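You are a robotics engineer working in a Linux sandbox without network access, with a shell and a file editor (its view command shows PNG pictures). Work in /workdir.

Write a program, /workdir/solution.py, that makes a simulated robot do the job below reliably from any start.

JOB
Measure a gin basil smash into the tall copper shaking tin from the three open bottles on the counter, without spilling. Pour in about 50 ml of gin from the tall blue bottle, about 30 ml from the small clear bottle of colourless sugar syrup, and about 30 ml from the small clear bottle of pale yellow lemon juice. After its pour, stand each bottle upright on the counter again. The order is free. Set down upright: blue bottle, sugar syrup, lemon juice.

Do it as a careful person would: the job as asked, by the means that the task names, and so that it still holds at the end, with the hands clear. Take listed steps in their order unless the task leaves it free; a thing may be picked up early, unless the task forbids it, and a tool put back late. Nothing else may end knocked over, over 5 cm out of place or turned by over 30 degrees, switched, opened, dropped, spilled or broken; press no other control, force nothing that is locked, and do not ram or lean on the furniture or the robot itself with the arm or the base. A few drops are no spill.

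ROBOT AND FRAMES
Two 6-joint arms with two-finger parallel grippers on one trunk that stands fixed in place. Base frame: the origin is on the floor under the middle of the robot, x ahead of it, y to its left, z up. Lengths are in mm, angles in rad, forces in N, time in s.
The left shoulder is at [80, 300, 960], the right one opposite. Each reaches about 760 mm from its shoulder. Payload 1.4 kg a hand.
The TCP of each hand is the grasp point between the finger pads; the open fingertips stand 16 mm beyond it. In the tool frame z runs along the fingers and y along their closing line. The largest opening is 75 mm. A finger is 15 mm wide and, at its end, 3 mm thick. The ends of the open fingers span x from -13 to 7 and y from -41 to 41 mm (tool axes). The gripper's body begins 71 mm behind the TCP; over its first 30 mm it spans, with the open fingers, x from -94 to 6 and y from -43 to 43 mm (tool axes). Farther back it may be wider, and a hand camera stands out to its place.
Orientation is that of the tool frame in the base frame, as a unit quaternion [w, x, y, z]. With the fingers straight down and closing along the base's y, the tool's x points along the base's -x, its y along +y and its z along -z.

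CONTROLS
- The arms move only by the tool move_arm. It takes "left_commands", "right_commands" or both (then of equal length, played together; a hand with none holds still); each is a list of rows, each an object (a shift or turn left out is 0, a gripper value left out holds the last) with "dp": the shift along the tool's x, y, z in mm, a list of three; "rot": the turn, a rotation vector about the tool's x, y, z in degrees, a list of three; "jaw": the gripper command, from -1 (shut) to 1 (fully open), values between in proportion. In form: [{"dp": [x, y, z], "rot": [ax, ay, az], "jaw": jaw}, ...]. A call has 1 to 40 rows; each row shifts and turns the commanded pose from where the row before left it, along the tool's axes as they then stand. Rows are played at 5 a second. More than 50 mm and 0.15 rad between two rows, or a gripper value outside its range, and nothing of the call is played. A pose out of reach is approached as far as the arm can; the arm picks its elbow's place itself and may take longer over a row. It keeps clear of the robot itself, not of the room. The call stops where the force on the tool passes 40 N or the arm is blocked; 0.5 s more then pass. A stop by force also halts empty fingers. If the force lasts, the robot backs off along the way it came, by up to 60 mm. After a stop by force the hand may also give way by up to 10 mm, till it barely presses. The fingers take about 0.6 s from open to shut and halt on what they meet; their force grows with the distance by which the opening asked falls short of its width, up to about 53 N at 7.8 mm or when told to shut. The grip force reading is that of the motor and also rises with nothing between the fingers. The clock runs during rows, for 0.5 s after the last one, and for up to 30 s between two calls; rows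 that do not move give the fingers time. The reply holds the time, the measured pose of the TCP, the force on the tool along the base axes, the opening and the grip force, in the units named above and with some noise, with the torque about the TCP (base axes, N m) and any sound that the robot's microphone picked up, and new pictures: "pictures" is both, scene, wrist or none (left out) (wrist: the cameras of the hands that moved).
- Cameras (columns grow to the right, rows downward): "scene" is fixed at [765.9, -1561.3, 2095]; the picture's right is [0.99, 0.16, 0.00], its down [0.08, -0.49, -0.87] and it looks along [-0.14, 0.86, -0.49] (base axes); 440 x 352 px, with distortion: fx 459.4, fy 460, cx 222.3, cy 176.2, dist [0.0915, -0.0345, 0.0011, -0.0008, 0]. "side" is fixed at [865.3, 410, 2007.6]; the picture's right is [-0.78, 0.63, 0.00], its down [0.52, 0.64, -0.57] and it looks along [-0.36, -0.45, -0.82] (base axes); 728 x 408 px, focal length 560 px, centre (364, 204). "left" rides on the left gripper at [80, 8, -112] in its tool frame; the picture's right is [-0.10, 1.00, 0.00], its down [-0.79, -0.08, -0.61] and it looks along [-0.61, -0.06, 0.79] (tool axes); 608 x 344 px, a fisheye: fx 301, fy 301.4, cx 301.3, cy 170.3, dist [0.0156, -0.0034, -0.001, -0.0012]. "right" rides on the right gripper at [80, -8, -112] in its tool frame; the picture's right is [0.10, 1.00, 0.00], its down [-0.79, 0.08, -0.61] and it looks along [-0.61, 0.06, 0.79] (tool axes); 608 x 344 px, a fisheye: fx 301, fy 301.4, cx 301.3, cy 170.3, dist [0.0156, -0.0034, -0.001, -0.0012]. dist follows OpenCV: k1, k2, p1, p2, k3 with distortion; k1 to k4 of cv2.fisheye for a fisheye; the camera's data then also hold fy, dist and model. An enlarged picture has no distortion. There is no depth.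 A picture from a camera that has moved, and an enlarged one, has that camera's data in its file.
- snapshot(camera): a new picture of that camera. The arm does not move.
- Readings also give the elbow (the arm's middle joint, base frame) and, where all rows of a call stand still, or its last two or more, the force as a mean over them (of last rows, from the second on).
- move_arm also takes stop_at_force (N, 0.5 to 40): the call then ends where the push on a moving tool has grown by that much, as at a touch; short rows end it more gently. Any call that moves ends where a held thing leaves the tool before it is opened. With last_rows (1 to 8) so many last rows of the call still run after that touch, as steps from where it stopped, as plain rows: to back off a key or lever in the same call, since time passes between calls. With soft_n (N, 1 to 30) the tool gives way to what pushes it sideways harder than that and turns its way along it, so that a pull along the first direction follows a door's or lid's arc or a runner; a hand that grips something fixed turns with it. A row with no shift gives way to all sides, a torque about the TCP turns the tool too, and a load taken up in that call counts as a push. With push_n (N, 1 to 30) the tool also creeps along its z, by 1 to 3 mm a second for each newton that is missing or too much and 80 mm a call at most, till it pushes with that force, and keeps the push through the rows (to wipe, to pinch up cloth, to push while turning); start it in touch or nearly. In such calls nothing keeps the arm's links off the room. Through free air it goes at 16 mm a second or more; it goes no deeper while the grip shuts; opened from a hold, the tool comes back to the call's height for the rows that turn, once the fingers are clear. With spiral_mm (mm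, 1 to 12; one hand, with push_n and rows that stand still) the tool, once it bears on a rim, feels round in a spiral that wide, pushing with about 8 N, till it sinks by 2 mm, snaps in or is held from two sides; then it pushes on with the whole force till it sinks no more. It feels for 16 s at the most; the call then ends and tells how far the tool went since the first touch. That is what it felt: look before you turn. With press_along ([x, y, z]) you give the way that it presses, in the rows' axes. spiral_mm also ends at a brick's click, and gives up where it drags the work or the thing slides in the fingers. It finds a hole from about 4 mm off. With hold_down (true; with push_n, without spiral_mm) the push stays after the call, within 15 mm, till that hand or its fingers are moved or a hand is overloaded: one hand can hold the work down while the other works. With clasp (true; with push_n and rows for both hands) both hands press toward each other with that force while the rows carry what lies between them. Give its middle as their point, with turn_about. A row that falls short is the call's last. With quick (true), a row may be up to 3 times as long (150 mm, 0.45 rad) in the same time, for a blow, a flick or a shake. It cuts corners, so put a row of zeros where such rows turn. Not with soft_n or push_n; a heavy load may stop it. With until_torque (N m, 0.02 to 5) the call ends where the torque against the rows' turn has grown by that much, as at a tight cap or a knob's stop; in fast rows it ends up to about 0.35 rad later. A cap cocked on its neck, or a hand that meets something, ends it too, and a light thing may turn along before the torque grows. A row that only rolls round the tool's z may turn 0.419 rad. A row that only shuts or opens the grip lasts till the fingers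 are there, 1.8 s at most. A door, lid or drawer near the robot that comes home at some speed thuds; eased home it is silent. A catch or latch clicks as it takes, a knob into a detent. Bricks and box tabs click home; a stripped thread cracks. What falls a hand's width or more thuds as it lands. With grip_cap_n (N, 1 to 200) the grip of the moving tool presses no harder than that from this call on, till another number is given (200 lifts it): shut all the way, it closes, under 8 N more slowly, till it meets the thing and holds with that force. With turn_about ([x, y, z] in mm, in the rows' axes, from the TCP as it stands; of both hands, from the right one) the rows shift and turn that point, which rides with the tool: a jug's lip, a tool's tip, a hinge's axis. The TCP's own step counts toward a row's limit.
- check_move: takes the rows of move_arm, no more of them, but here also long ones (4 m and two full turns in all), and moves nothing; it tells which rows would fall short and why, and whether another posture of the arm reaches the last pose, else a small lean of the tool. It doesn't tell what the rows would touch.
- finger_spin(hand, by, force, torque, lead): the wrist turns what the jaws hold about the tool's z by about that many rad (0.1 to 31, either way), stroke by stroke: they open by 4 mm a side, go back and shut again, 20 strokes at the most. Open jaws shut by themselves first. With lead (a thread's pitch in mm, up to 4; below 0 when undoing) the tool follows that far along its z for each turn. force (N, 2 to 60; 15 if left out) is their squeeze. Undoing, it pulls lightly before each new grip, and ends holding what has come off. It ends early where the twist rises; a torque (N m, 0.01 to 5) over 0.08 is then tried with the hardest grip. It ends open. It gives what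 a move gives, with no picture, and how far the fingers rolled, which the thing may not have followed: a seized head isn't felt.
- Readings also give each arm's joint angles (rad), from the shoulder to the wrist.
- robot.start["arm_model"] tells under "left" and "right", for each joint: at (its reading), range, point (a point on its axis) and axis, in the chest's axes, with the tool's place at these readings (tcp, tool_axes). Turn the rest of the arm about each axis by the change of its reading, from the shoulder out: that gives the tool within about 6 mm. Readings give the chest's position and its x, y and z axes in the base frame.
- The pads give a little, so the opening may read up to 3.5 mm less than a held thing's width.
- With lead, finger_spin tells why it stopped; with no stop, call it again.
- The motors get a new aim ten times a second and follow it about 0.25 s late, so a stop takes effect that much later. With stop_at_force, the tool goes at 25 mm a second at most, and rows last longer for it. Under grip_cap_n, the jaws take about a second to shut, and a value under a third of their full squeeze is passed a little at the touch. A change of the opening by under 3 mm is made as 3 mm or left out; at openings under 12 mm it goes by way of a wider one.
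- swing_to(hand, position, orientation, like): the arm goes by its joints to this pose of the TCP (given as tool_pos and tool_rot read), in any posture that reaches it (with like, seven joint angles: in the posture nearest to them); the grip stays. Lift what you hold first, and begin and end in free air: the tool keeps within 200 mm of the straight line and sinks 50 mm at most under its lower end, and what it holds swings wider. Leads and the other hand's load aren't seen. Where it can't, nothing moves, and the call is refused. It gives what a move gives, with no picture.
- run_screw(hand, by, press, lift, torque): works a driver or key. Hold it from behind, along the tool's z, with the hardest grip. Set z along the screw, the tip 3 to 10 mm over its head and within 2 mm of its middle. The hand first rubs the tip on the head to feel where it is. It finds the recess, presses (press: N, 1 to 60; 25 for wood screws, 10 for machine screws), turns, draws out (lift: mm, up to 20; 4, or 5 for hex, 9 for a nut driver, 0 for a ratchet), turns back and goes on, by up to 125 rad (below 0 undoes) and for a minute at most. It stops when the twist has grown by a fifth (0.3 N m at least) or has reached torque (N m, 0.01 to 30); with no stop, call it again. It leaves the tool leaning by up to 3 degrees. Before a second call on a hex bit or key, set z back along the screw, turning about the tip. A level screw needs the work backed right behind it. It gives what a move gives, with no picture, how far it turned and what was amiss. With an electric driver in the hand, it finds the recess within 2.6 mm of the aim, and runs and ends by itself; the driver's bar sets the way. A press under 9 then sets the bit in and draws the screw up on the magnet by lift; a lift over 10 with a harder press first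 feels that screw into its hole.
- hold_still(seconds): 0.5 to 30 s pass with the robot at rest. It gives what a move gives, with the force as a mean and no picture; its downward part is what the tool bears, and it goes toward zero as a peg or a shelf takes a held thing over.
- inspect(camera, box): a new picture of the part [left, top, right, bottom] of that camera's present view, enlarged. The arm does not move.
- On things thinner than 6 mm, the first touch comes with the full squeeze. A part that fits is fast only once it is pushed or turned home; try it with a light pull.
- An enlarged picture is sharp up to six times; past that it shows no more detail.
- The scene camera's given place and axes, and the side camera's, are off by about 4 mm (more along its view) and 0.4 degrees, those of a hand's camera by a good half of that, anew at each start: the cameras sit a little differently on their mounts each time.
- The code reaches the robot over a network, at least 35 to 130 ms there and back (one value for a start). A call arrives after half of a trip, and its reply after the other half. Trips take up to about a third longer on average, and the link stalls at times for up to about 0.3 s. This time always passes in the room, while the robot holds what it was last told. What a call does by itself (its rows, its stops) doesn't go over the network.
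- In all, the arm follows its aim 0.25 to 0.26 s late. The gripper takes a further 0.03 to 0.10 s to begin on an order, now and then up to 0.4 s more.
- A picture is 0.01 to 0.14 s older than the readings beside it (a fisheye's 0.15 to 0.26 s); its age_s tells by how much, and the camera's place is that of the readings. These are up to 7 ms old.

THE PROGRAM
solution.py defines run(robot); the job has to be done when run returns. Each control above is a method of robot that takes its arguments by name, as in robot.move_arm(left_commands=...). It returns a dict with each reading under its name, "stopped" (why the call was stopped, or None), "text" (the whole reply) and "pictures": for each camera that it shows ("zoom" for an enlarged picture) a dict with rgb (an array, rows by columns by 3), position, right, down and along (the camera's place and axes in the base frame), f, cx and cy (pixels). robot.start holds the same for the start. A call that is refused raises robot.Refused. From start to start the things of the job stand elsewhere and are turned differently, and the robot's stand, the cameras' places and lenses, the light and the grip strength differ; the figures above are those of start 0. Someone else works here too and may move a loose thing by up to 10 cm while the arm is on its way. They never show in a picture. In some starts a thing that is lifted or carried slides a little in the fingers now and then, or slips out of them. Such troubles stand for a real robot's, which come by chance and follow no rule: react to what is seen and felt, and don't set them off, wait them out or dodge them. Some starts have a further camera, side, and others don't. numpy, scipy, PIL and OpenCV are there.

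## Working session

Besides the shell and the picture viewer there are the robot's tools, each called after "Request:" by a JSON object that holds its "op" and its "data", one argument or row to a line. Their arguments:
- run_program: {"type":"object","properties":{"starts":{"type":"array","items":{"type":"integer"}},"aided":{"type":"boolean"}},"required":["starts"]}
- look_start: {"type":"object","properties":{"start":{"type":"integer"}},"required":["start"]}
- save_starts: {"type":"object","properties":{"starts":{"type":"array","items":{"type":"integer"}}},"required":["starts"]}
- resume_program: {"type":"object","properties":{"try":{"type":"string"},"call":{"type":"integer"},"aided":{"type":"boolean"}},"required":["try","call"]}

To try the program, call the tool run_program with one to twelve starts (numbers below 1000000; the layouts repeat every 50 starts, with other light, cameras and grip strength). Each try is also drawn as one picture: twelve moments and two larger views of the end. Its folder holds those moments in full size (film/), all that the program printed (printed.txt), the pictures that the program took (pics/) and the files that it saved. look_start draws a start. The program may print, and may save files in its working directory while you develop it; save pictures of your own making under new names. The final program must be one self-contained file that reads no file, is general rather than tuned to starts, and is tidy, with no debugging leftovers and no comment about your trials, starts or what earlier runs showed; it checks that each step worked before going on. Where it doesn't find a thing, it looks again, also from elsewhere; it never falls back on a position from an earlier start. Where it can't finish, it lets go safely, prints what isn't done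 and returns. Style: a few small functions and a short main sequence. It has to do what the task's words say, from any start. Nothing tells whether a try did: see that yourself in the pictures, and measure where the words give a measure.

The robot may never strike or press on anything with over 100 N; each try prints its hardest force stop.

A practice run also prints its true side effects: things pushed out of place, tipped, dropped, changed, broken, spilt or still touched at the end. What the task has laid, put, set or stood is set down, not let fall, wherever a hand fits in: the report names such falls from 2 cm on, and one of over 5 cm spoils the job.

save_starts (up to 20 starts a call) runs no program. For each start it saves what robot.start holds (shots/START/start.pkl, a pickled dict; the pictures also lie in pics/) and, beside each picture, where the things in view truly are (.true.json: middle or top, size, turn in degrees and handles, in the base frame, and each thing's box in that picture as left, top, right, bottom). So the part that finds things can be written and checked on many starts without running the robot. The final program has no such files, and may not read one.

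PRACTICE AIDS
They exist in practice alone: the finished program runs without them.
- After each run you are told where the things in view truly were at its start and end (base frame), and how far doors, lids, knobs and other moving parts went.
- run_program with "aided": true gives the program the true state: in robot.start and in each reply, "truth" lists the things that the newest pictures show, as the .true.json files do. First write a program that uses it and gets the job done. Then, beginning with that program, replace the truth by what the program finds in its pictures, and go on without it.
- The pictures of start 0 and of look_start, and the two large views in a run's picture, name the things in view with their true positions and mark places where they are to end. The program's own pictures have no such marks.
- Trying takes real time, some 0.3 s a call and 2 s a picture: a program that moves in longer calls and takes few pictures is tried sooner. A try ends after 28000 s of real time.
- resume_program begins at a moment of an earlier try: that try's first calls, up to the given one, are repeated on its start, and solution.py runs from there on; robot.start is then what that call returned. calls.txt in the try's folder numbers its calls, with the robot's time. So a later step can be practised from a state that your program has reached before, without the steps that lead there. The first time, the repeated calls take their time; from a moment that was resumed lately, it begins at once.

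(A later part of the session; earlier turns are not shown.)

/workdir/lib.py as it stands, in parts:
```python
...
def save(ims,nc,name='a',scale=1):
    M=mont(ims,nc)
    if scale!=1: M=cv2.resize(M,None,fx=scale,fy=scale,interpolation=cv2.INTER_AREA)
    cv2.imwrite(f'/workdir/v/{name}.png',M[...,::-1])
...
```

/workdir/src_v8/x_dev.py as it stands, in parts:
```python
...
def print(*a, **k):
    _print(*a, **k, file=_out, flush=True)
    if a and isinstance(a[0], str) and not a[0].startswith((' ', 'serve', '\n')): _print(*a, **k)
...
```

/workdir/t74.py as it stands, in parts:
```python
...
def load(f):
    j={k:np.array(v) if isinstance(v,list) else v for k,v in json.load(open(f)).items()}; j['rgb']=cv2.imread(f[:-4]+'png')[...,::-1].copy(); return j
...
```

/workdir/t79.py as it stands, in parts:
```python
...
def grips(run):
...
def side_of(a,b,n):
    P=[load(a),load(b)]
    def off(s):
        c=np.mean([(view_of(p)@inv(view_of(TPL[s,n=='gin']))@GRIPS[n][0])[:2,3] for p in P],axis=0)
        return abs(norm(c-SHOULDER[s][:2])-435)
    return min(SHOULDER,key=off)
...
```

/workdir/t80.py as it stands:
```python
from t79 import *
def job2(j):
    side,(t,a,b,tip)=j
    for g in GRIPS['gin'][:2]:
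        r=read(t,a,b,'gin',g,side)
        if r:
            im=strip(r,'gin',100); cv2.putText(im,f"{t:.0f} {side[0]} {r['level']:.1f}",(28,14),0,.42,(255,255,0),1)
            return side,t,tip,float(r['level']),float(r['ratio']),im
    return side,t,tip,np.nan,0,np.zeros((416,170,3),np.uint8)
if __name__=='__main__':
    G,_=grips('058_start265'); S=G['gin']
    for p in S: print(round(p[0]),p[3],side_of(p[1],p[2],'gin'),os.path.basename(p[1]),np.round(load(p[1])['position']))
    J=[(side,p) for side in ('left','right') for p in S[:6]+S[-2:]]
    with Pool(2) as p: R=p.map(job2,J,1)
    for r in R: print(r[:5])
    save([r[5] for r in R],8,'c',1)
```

View /workdir/v/a.png

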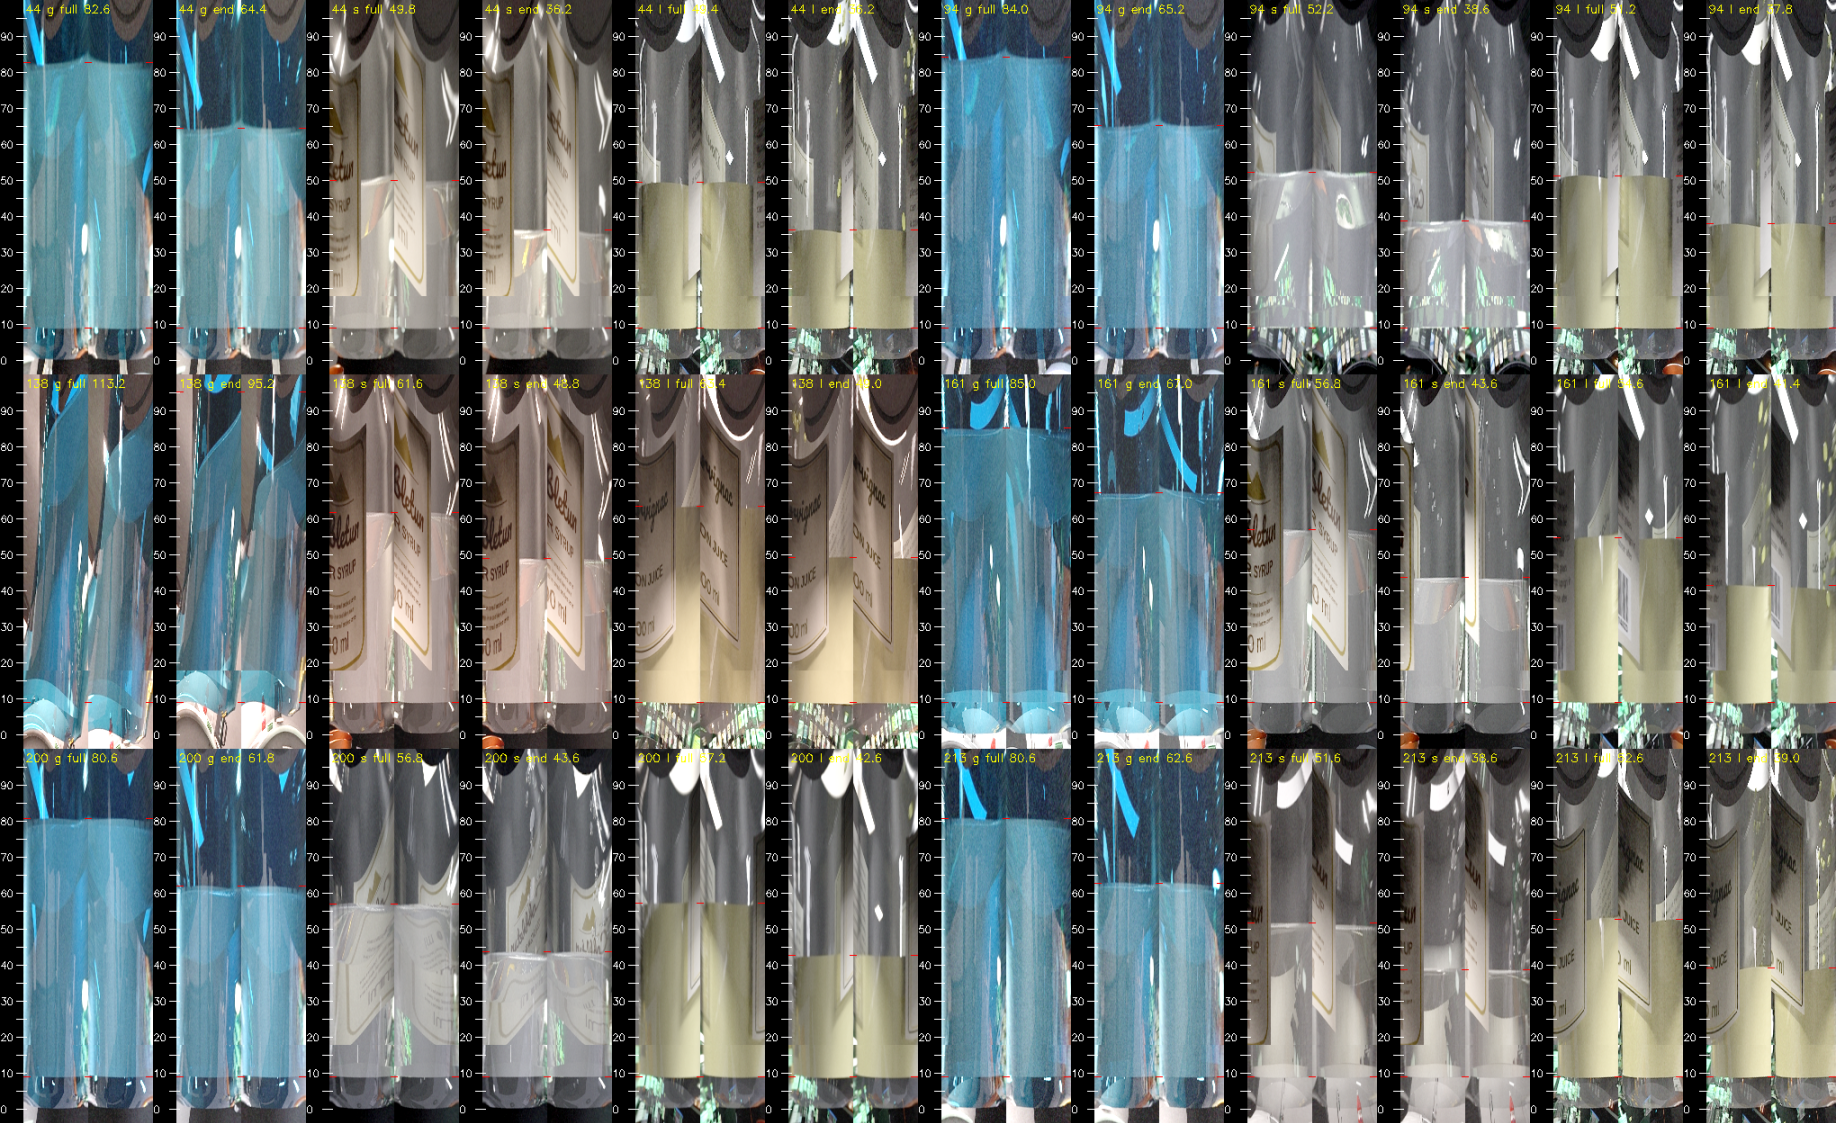

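View /workdir/runs/058_start265/film.png

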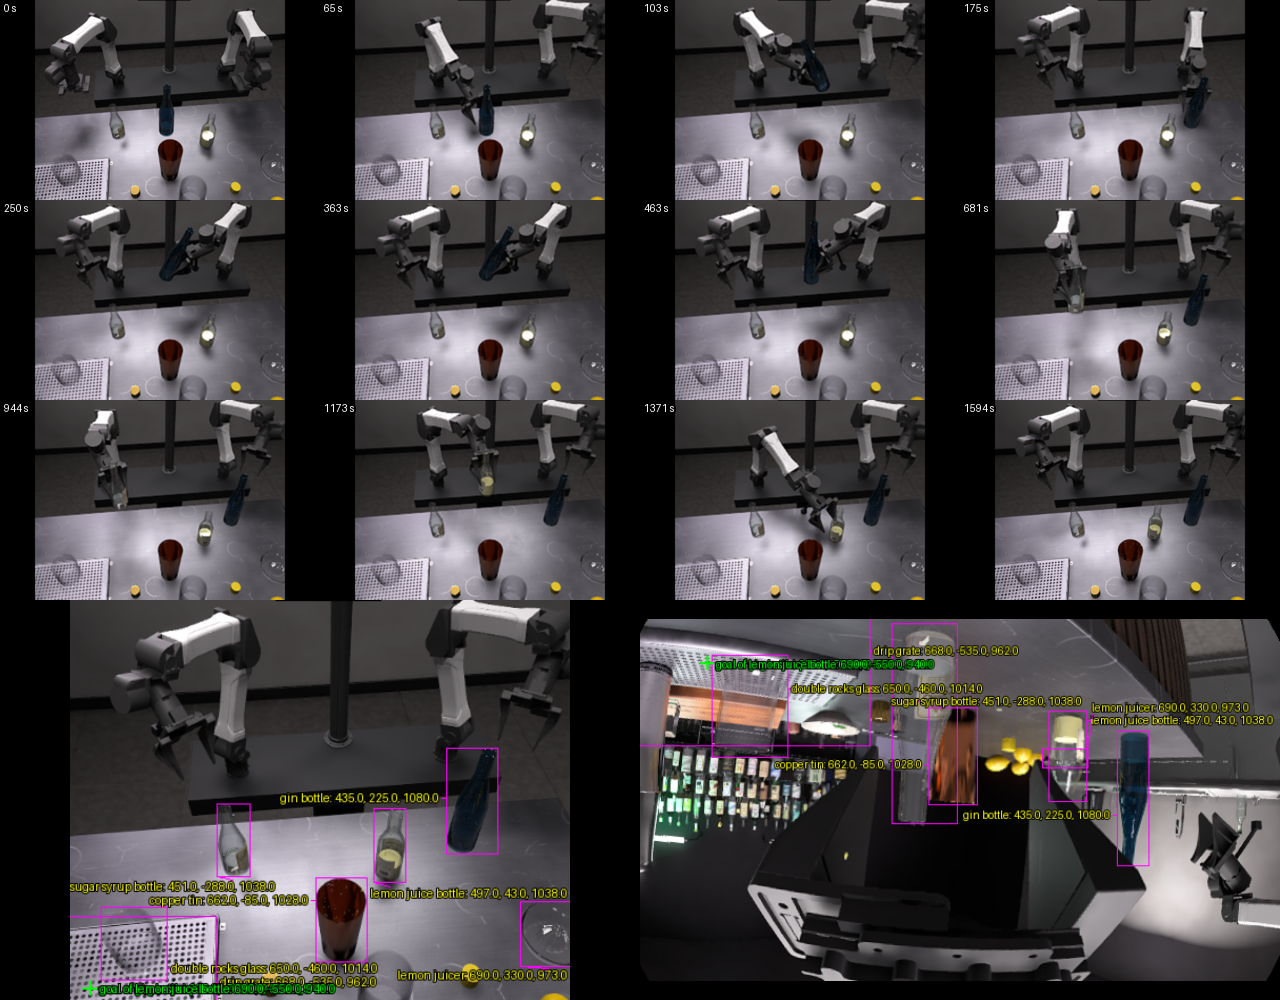

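```bash
cd /workdir; cat > t81.py <<'E'
from t80 import *
if __name__=='__main__':
    G,_=grips('058_start138'); S=G['gin']
    for p in S: print(round(p[0]),p[3],np.round(load(p[1])['position']))
    J=[('right',p) for p in S[:5]+S[-3:]]
    with Pool(2) as p: R=p.map(job2,J,1)
    for r in R: print(r[:5])
    old=cv2.imread('v/c.png')[...,::-1]
    save([r[5] for r in R],8,'d',1)
E
timeout 400 python t81.py; python -c "
import cv2,numpy as np
a=cv2.imread('v/c.png');b=cv2.imread('v/d.png');w=max(a.shape[1],b.shape[1])
f=lambda x:np.pad(x,((0,0),(0,w-x.shape[1]),(0,0)))
cv2.imwrite('v/e.png',np.vstack([f(a),f(b)]))"; cat runs/058_start138/printed.txt
```

```text
89 False [ 348. -136. 1112.]
104 False [ 348. -136. 1111.]
118 False [ 348. -137. 1111.]
133 True [ 348. -136. 1112.]
158 False [ 348. -136. 1113.]
171 True [ 349. -137. 1112.]
195 False [ 349. -135. 1114.]
210 True [ 348. -136. 1113.]
236 False [ 349. -136. 1115.]
250 True [ 350. -136. 1114.]
275 False [ 349. -135. 1115.]
287 True [ 349. -136. 1114.]
312 False [ 348. -136. 1114.]
328 False [ 348. -136. 1114.]
('right', 88.9, False, 94.20000000000009, 2.777817487716675)
('right', 103.8, False, 93.80000000000008, 2.5466392040252686)
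('right', 118.0, False, 93.00000000000009, 2.091460943222046)
('right', 133.4, True, 94.00000000000009, 2.19604229927063)
('right', 157.6, False, 87.60000000000008, 3.2066831588745117)
('right', 287.4, True, 76.80000000000007, 5.7250075340271)
('right', 312.3, False, 74.60000000000007, 6.222578048706055)
('right', 327.5, False, 75.20000000000007, 4.765218734741211)
gin: 50 of 50 ml poured 
syrup: 28 of 30 ml poured 
lemon: 30 of 30 ml poured 
```

View /workdir/v/e.png

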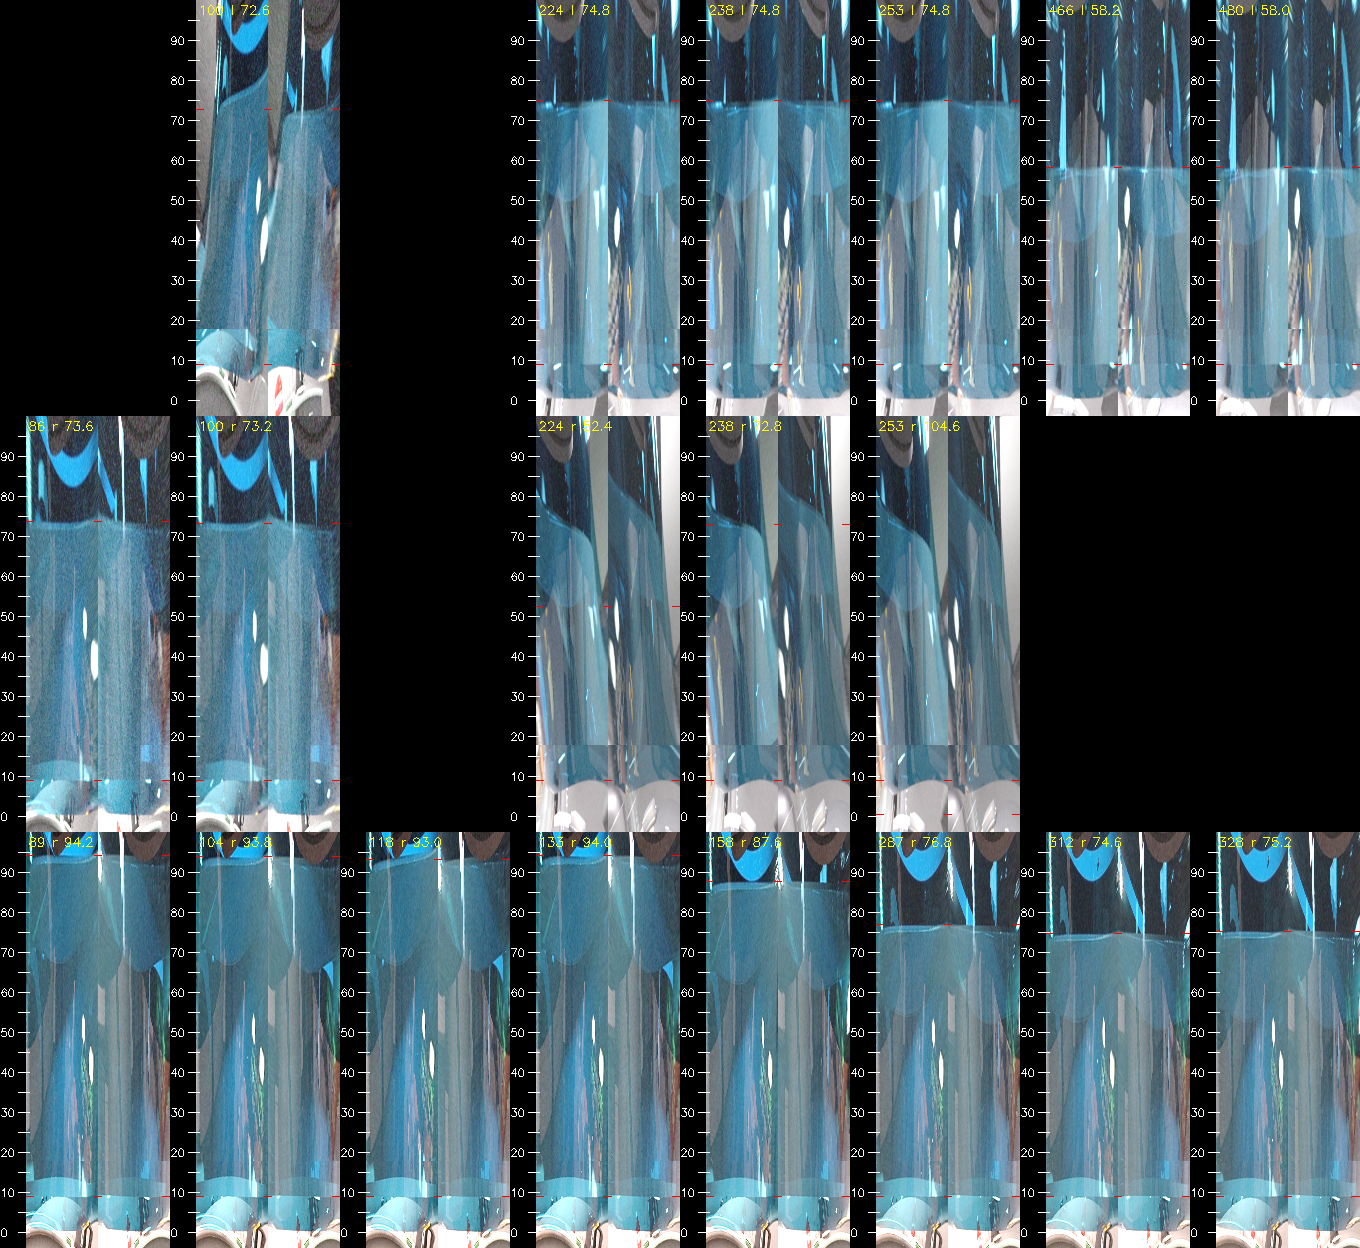

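View /workdir/runs/058_start200/film.png

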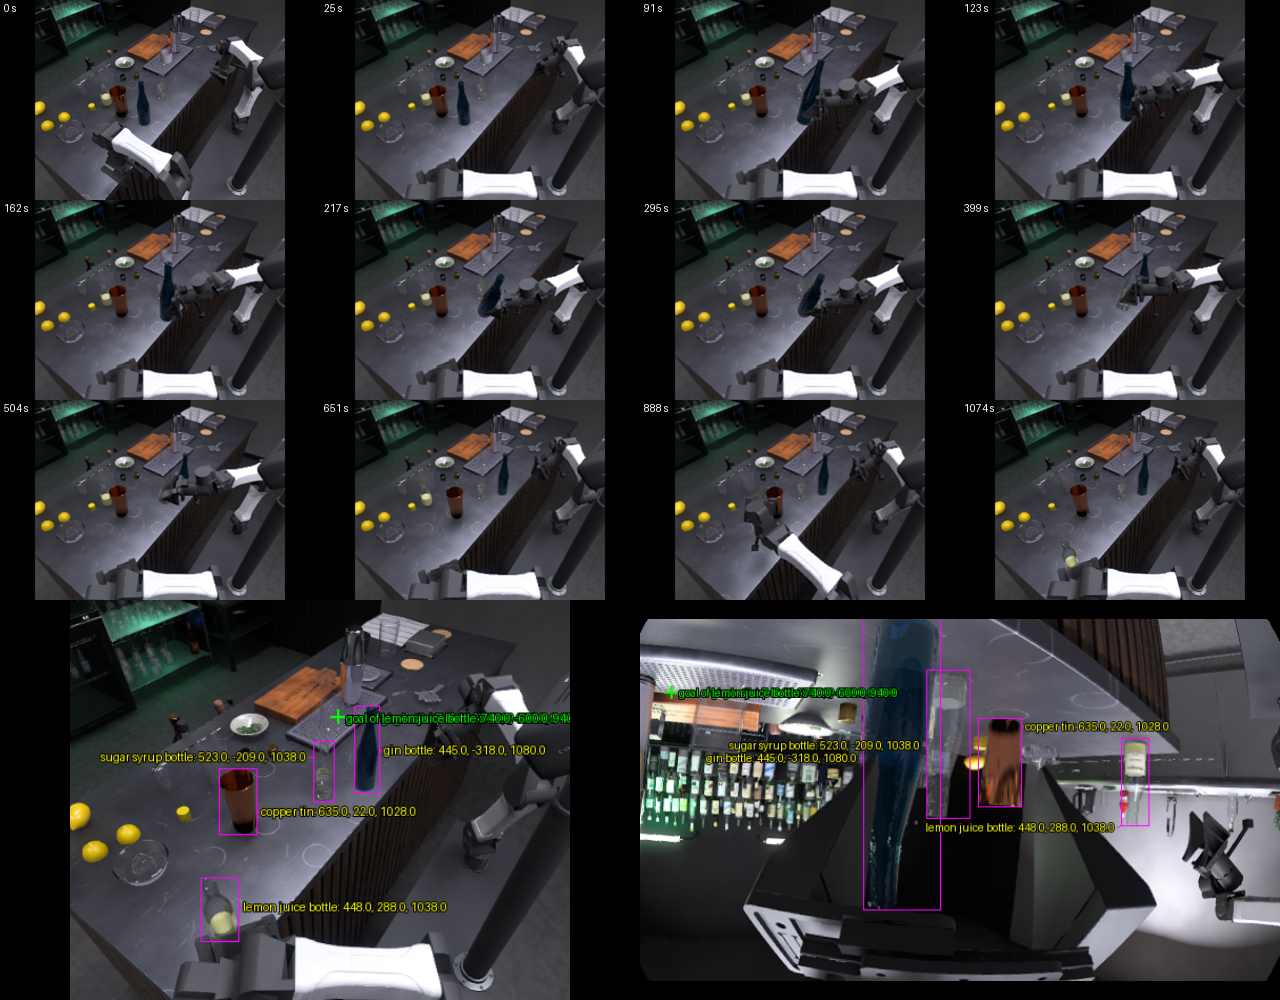

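View /workdir/runs/058_start297/film.png

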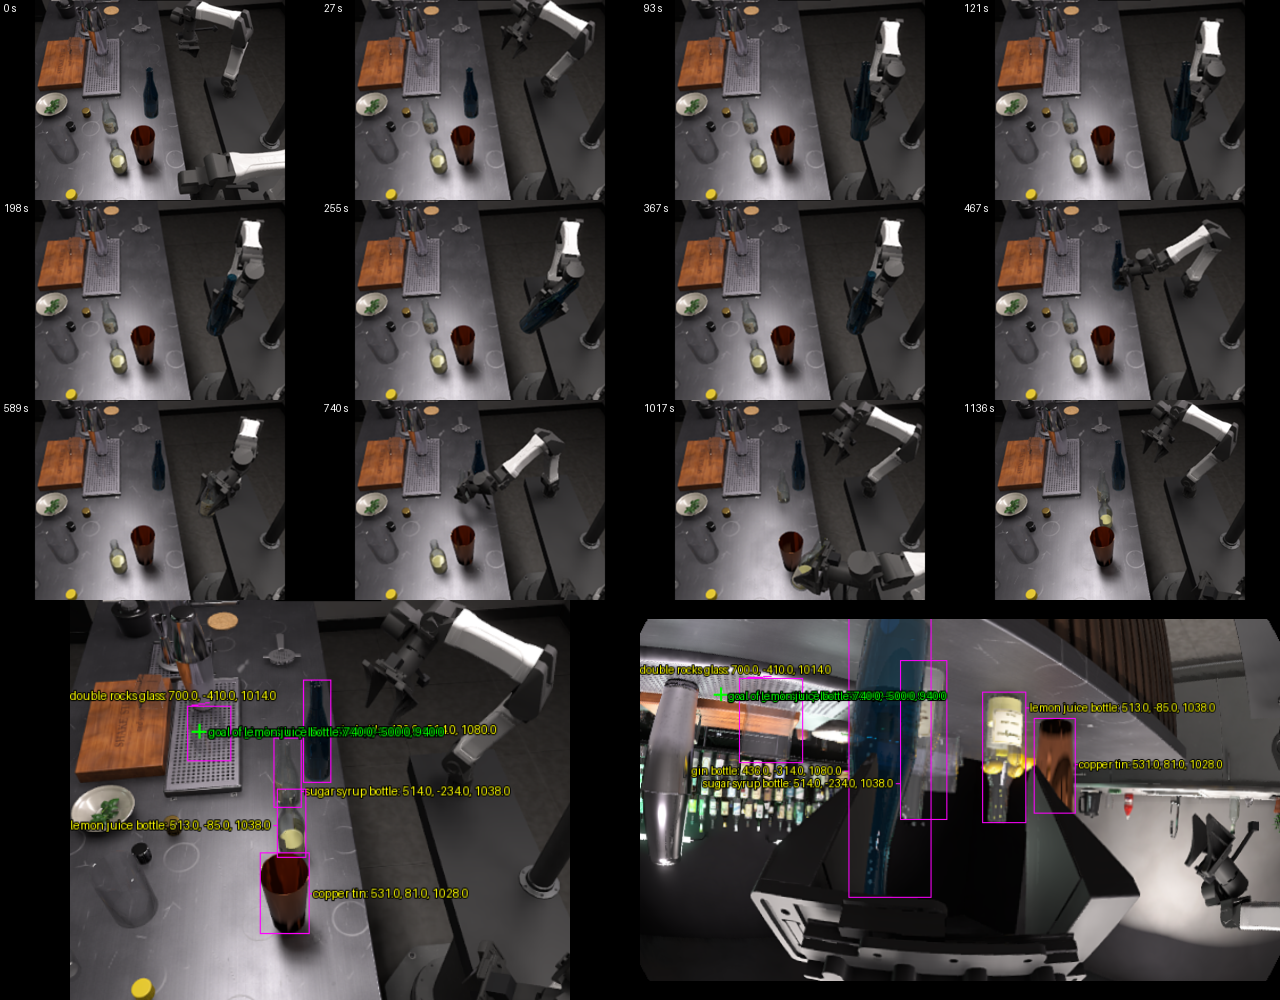

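```bash
cd /workdir; cat > t82.py <<'E'
from t80 import *
if __name__=='__main__':
    G,_=grips('058_start239'); S=G['gin']
    J=[(side_of(p[1],p[2],'gin'),p) for p in S]
    with Pool(2) as p: R=p.map(job2,J,1)
    for r in R: print(r[:5])
E
timeout 400 python t82.py; awk '$2>150 && $2<340' runs/058_start239/calls.txt | cut -c1-150 | grep -v inspect | head -120; md5sum solution.py runs/058_start239/solution.py
```

```text
('left', 86.1, False, 87.80000000000008, 6.761137008666992)
('left', 100.9, True, 87.60000000000008, 5.182391166687012)
('left', 125.5, False, 86.20000000000007, 6.238705158233643)
('left', 139.3, True, 86.20000000000007, 6.324174404144287)
('left', 163.1, False, 78.60000000000008, 6.855684280395508)
('left', 176.5, True, 78.80000000000007, 6.858302593231201)
('left', 198.7, False, 70.80000000000007, 4.942265033721924)
('left', 212.5, True, 70.60000000000007, 6.335423469543457)
('left', 236.9, False, 65.60000000000007, 4.960023880004883)
('left', 251.1, False, 66.00000000000006, 4.774782180786133)
('left', 311.9, False, 66.20000000000006, 5.17615270614624)
('left', 324.6, False, 66.20000000000006, 5.538012981414795)
67 151.0 s swing_to
68 159.6 s move_arm
69 160.5 s swing_to
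70 163.1 s hold_still
72 164.1 s swing_to
73 166.6 s hold_still
75 174.0 s swing_to
76 176.5 s hold_still
78 177.5 s swing_to
79 180.1 s hold_still
82 186.6 s swing_to
83 195.2 s move_arm
84 196.1 s swing_to
85 198.7 s hold_still
87 199.7 s swing_to
88 202.2 s hold_still
90 209.9 s swing_to
91 212.4 s hold_still
93 213.5 s swing_to
94 216.0 s hold_still
97 224.9 s swing_to
98 233.4 s move_arm
99 234.3 s swing_to
100 236.9 s hold_still
102 237.9 s swing_to
103 240.4 s hold_still
105 248.6 s swing_to
106 251.1 s hold_still
108 252.1 s swing_to
109 254.7 s hold_still
111 280.6 s move_arm
112 282.9 s move_arm
113 284.5 s move_arm
114 285.8 s move_arm
115 286.9 s hold_still
117 291.2 s move_arm
118 292.2 s hold_still
120 295.3 s move_arm
121 296.2 s move_arm
122 297.3 s hold_still
124 300.3 s move_arm
125 301.9 s move_arm
126 302.8 s swing_to
127 303.8 s hold_still
129 308.4 s move_arm
130 309.3 s swing_to
131 311.9 s hold_still
133 313.4 s swing_to
134 315.9 s hold_still
136 322.0 s swing_to
137 324.5 s hold_still
139 325.5 s swing_to
140 328.1 s hold_still
83ec077e38c1dd6a504e213ae673a3b1  solution.py
83ec077e38c1dd6a504e213ae673a3b1  runs/058_start239/solution.py
```

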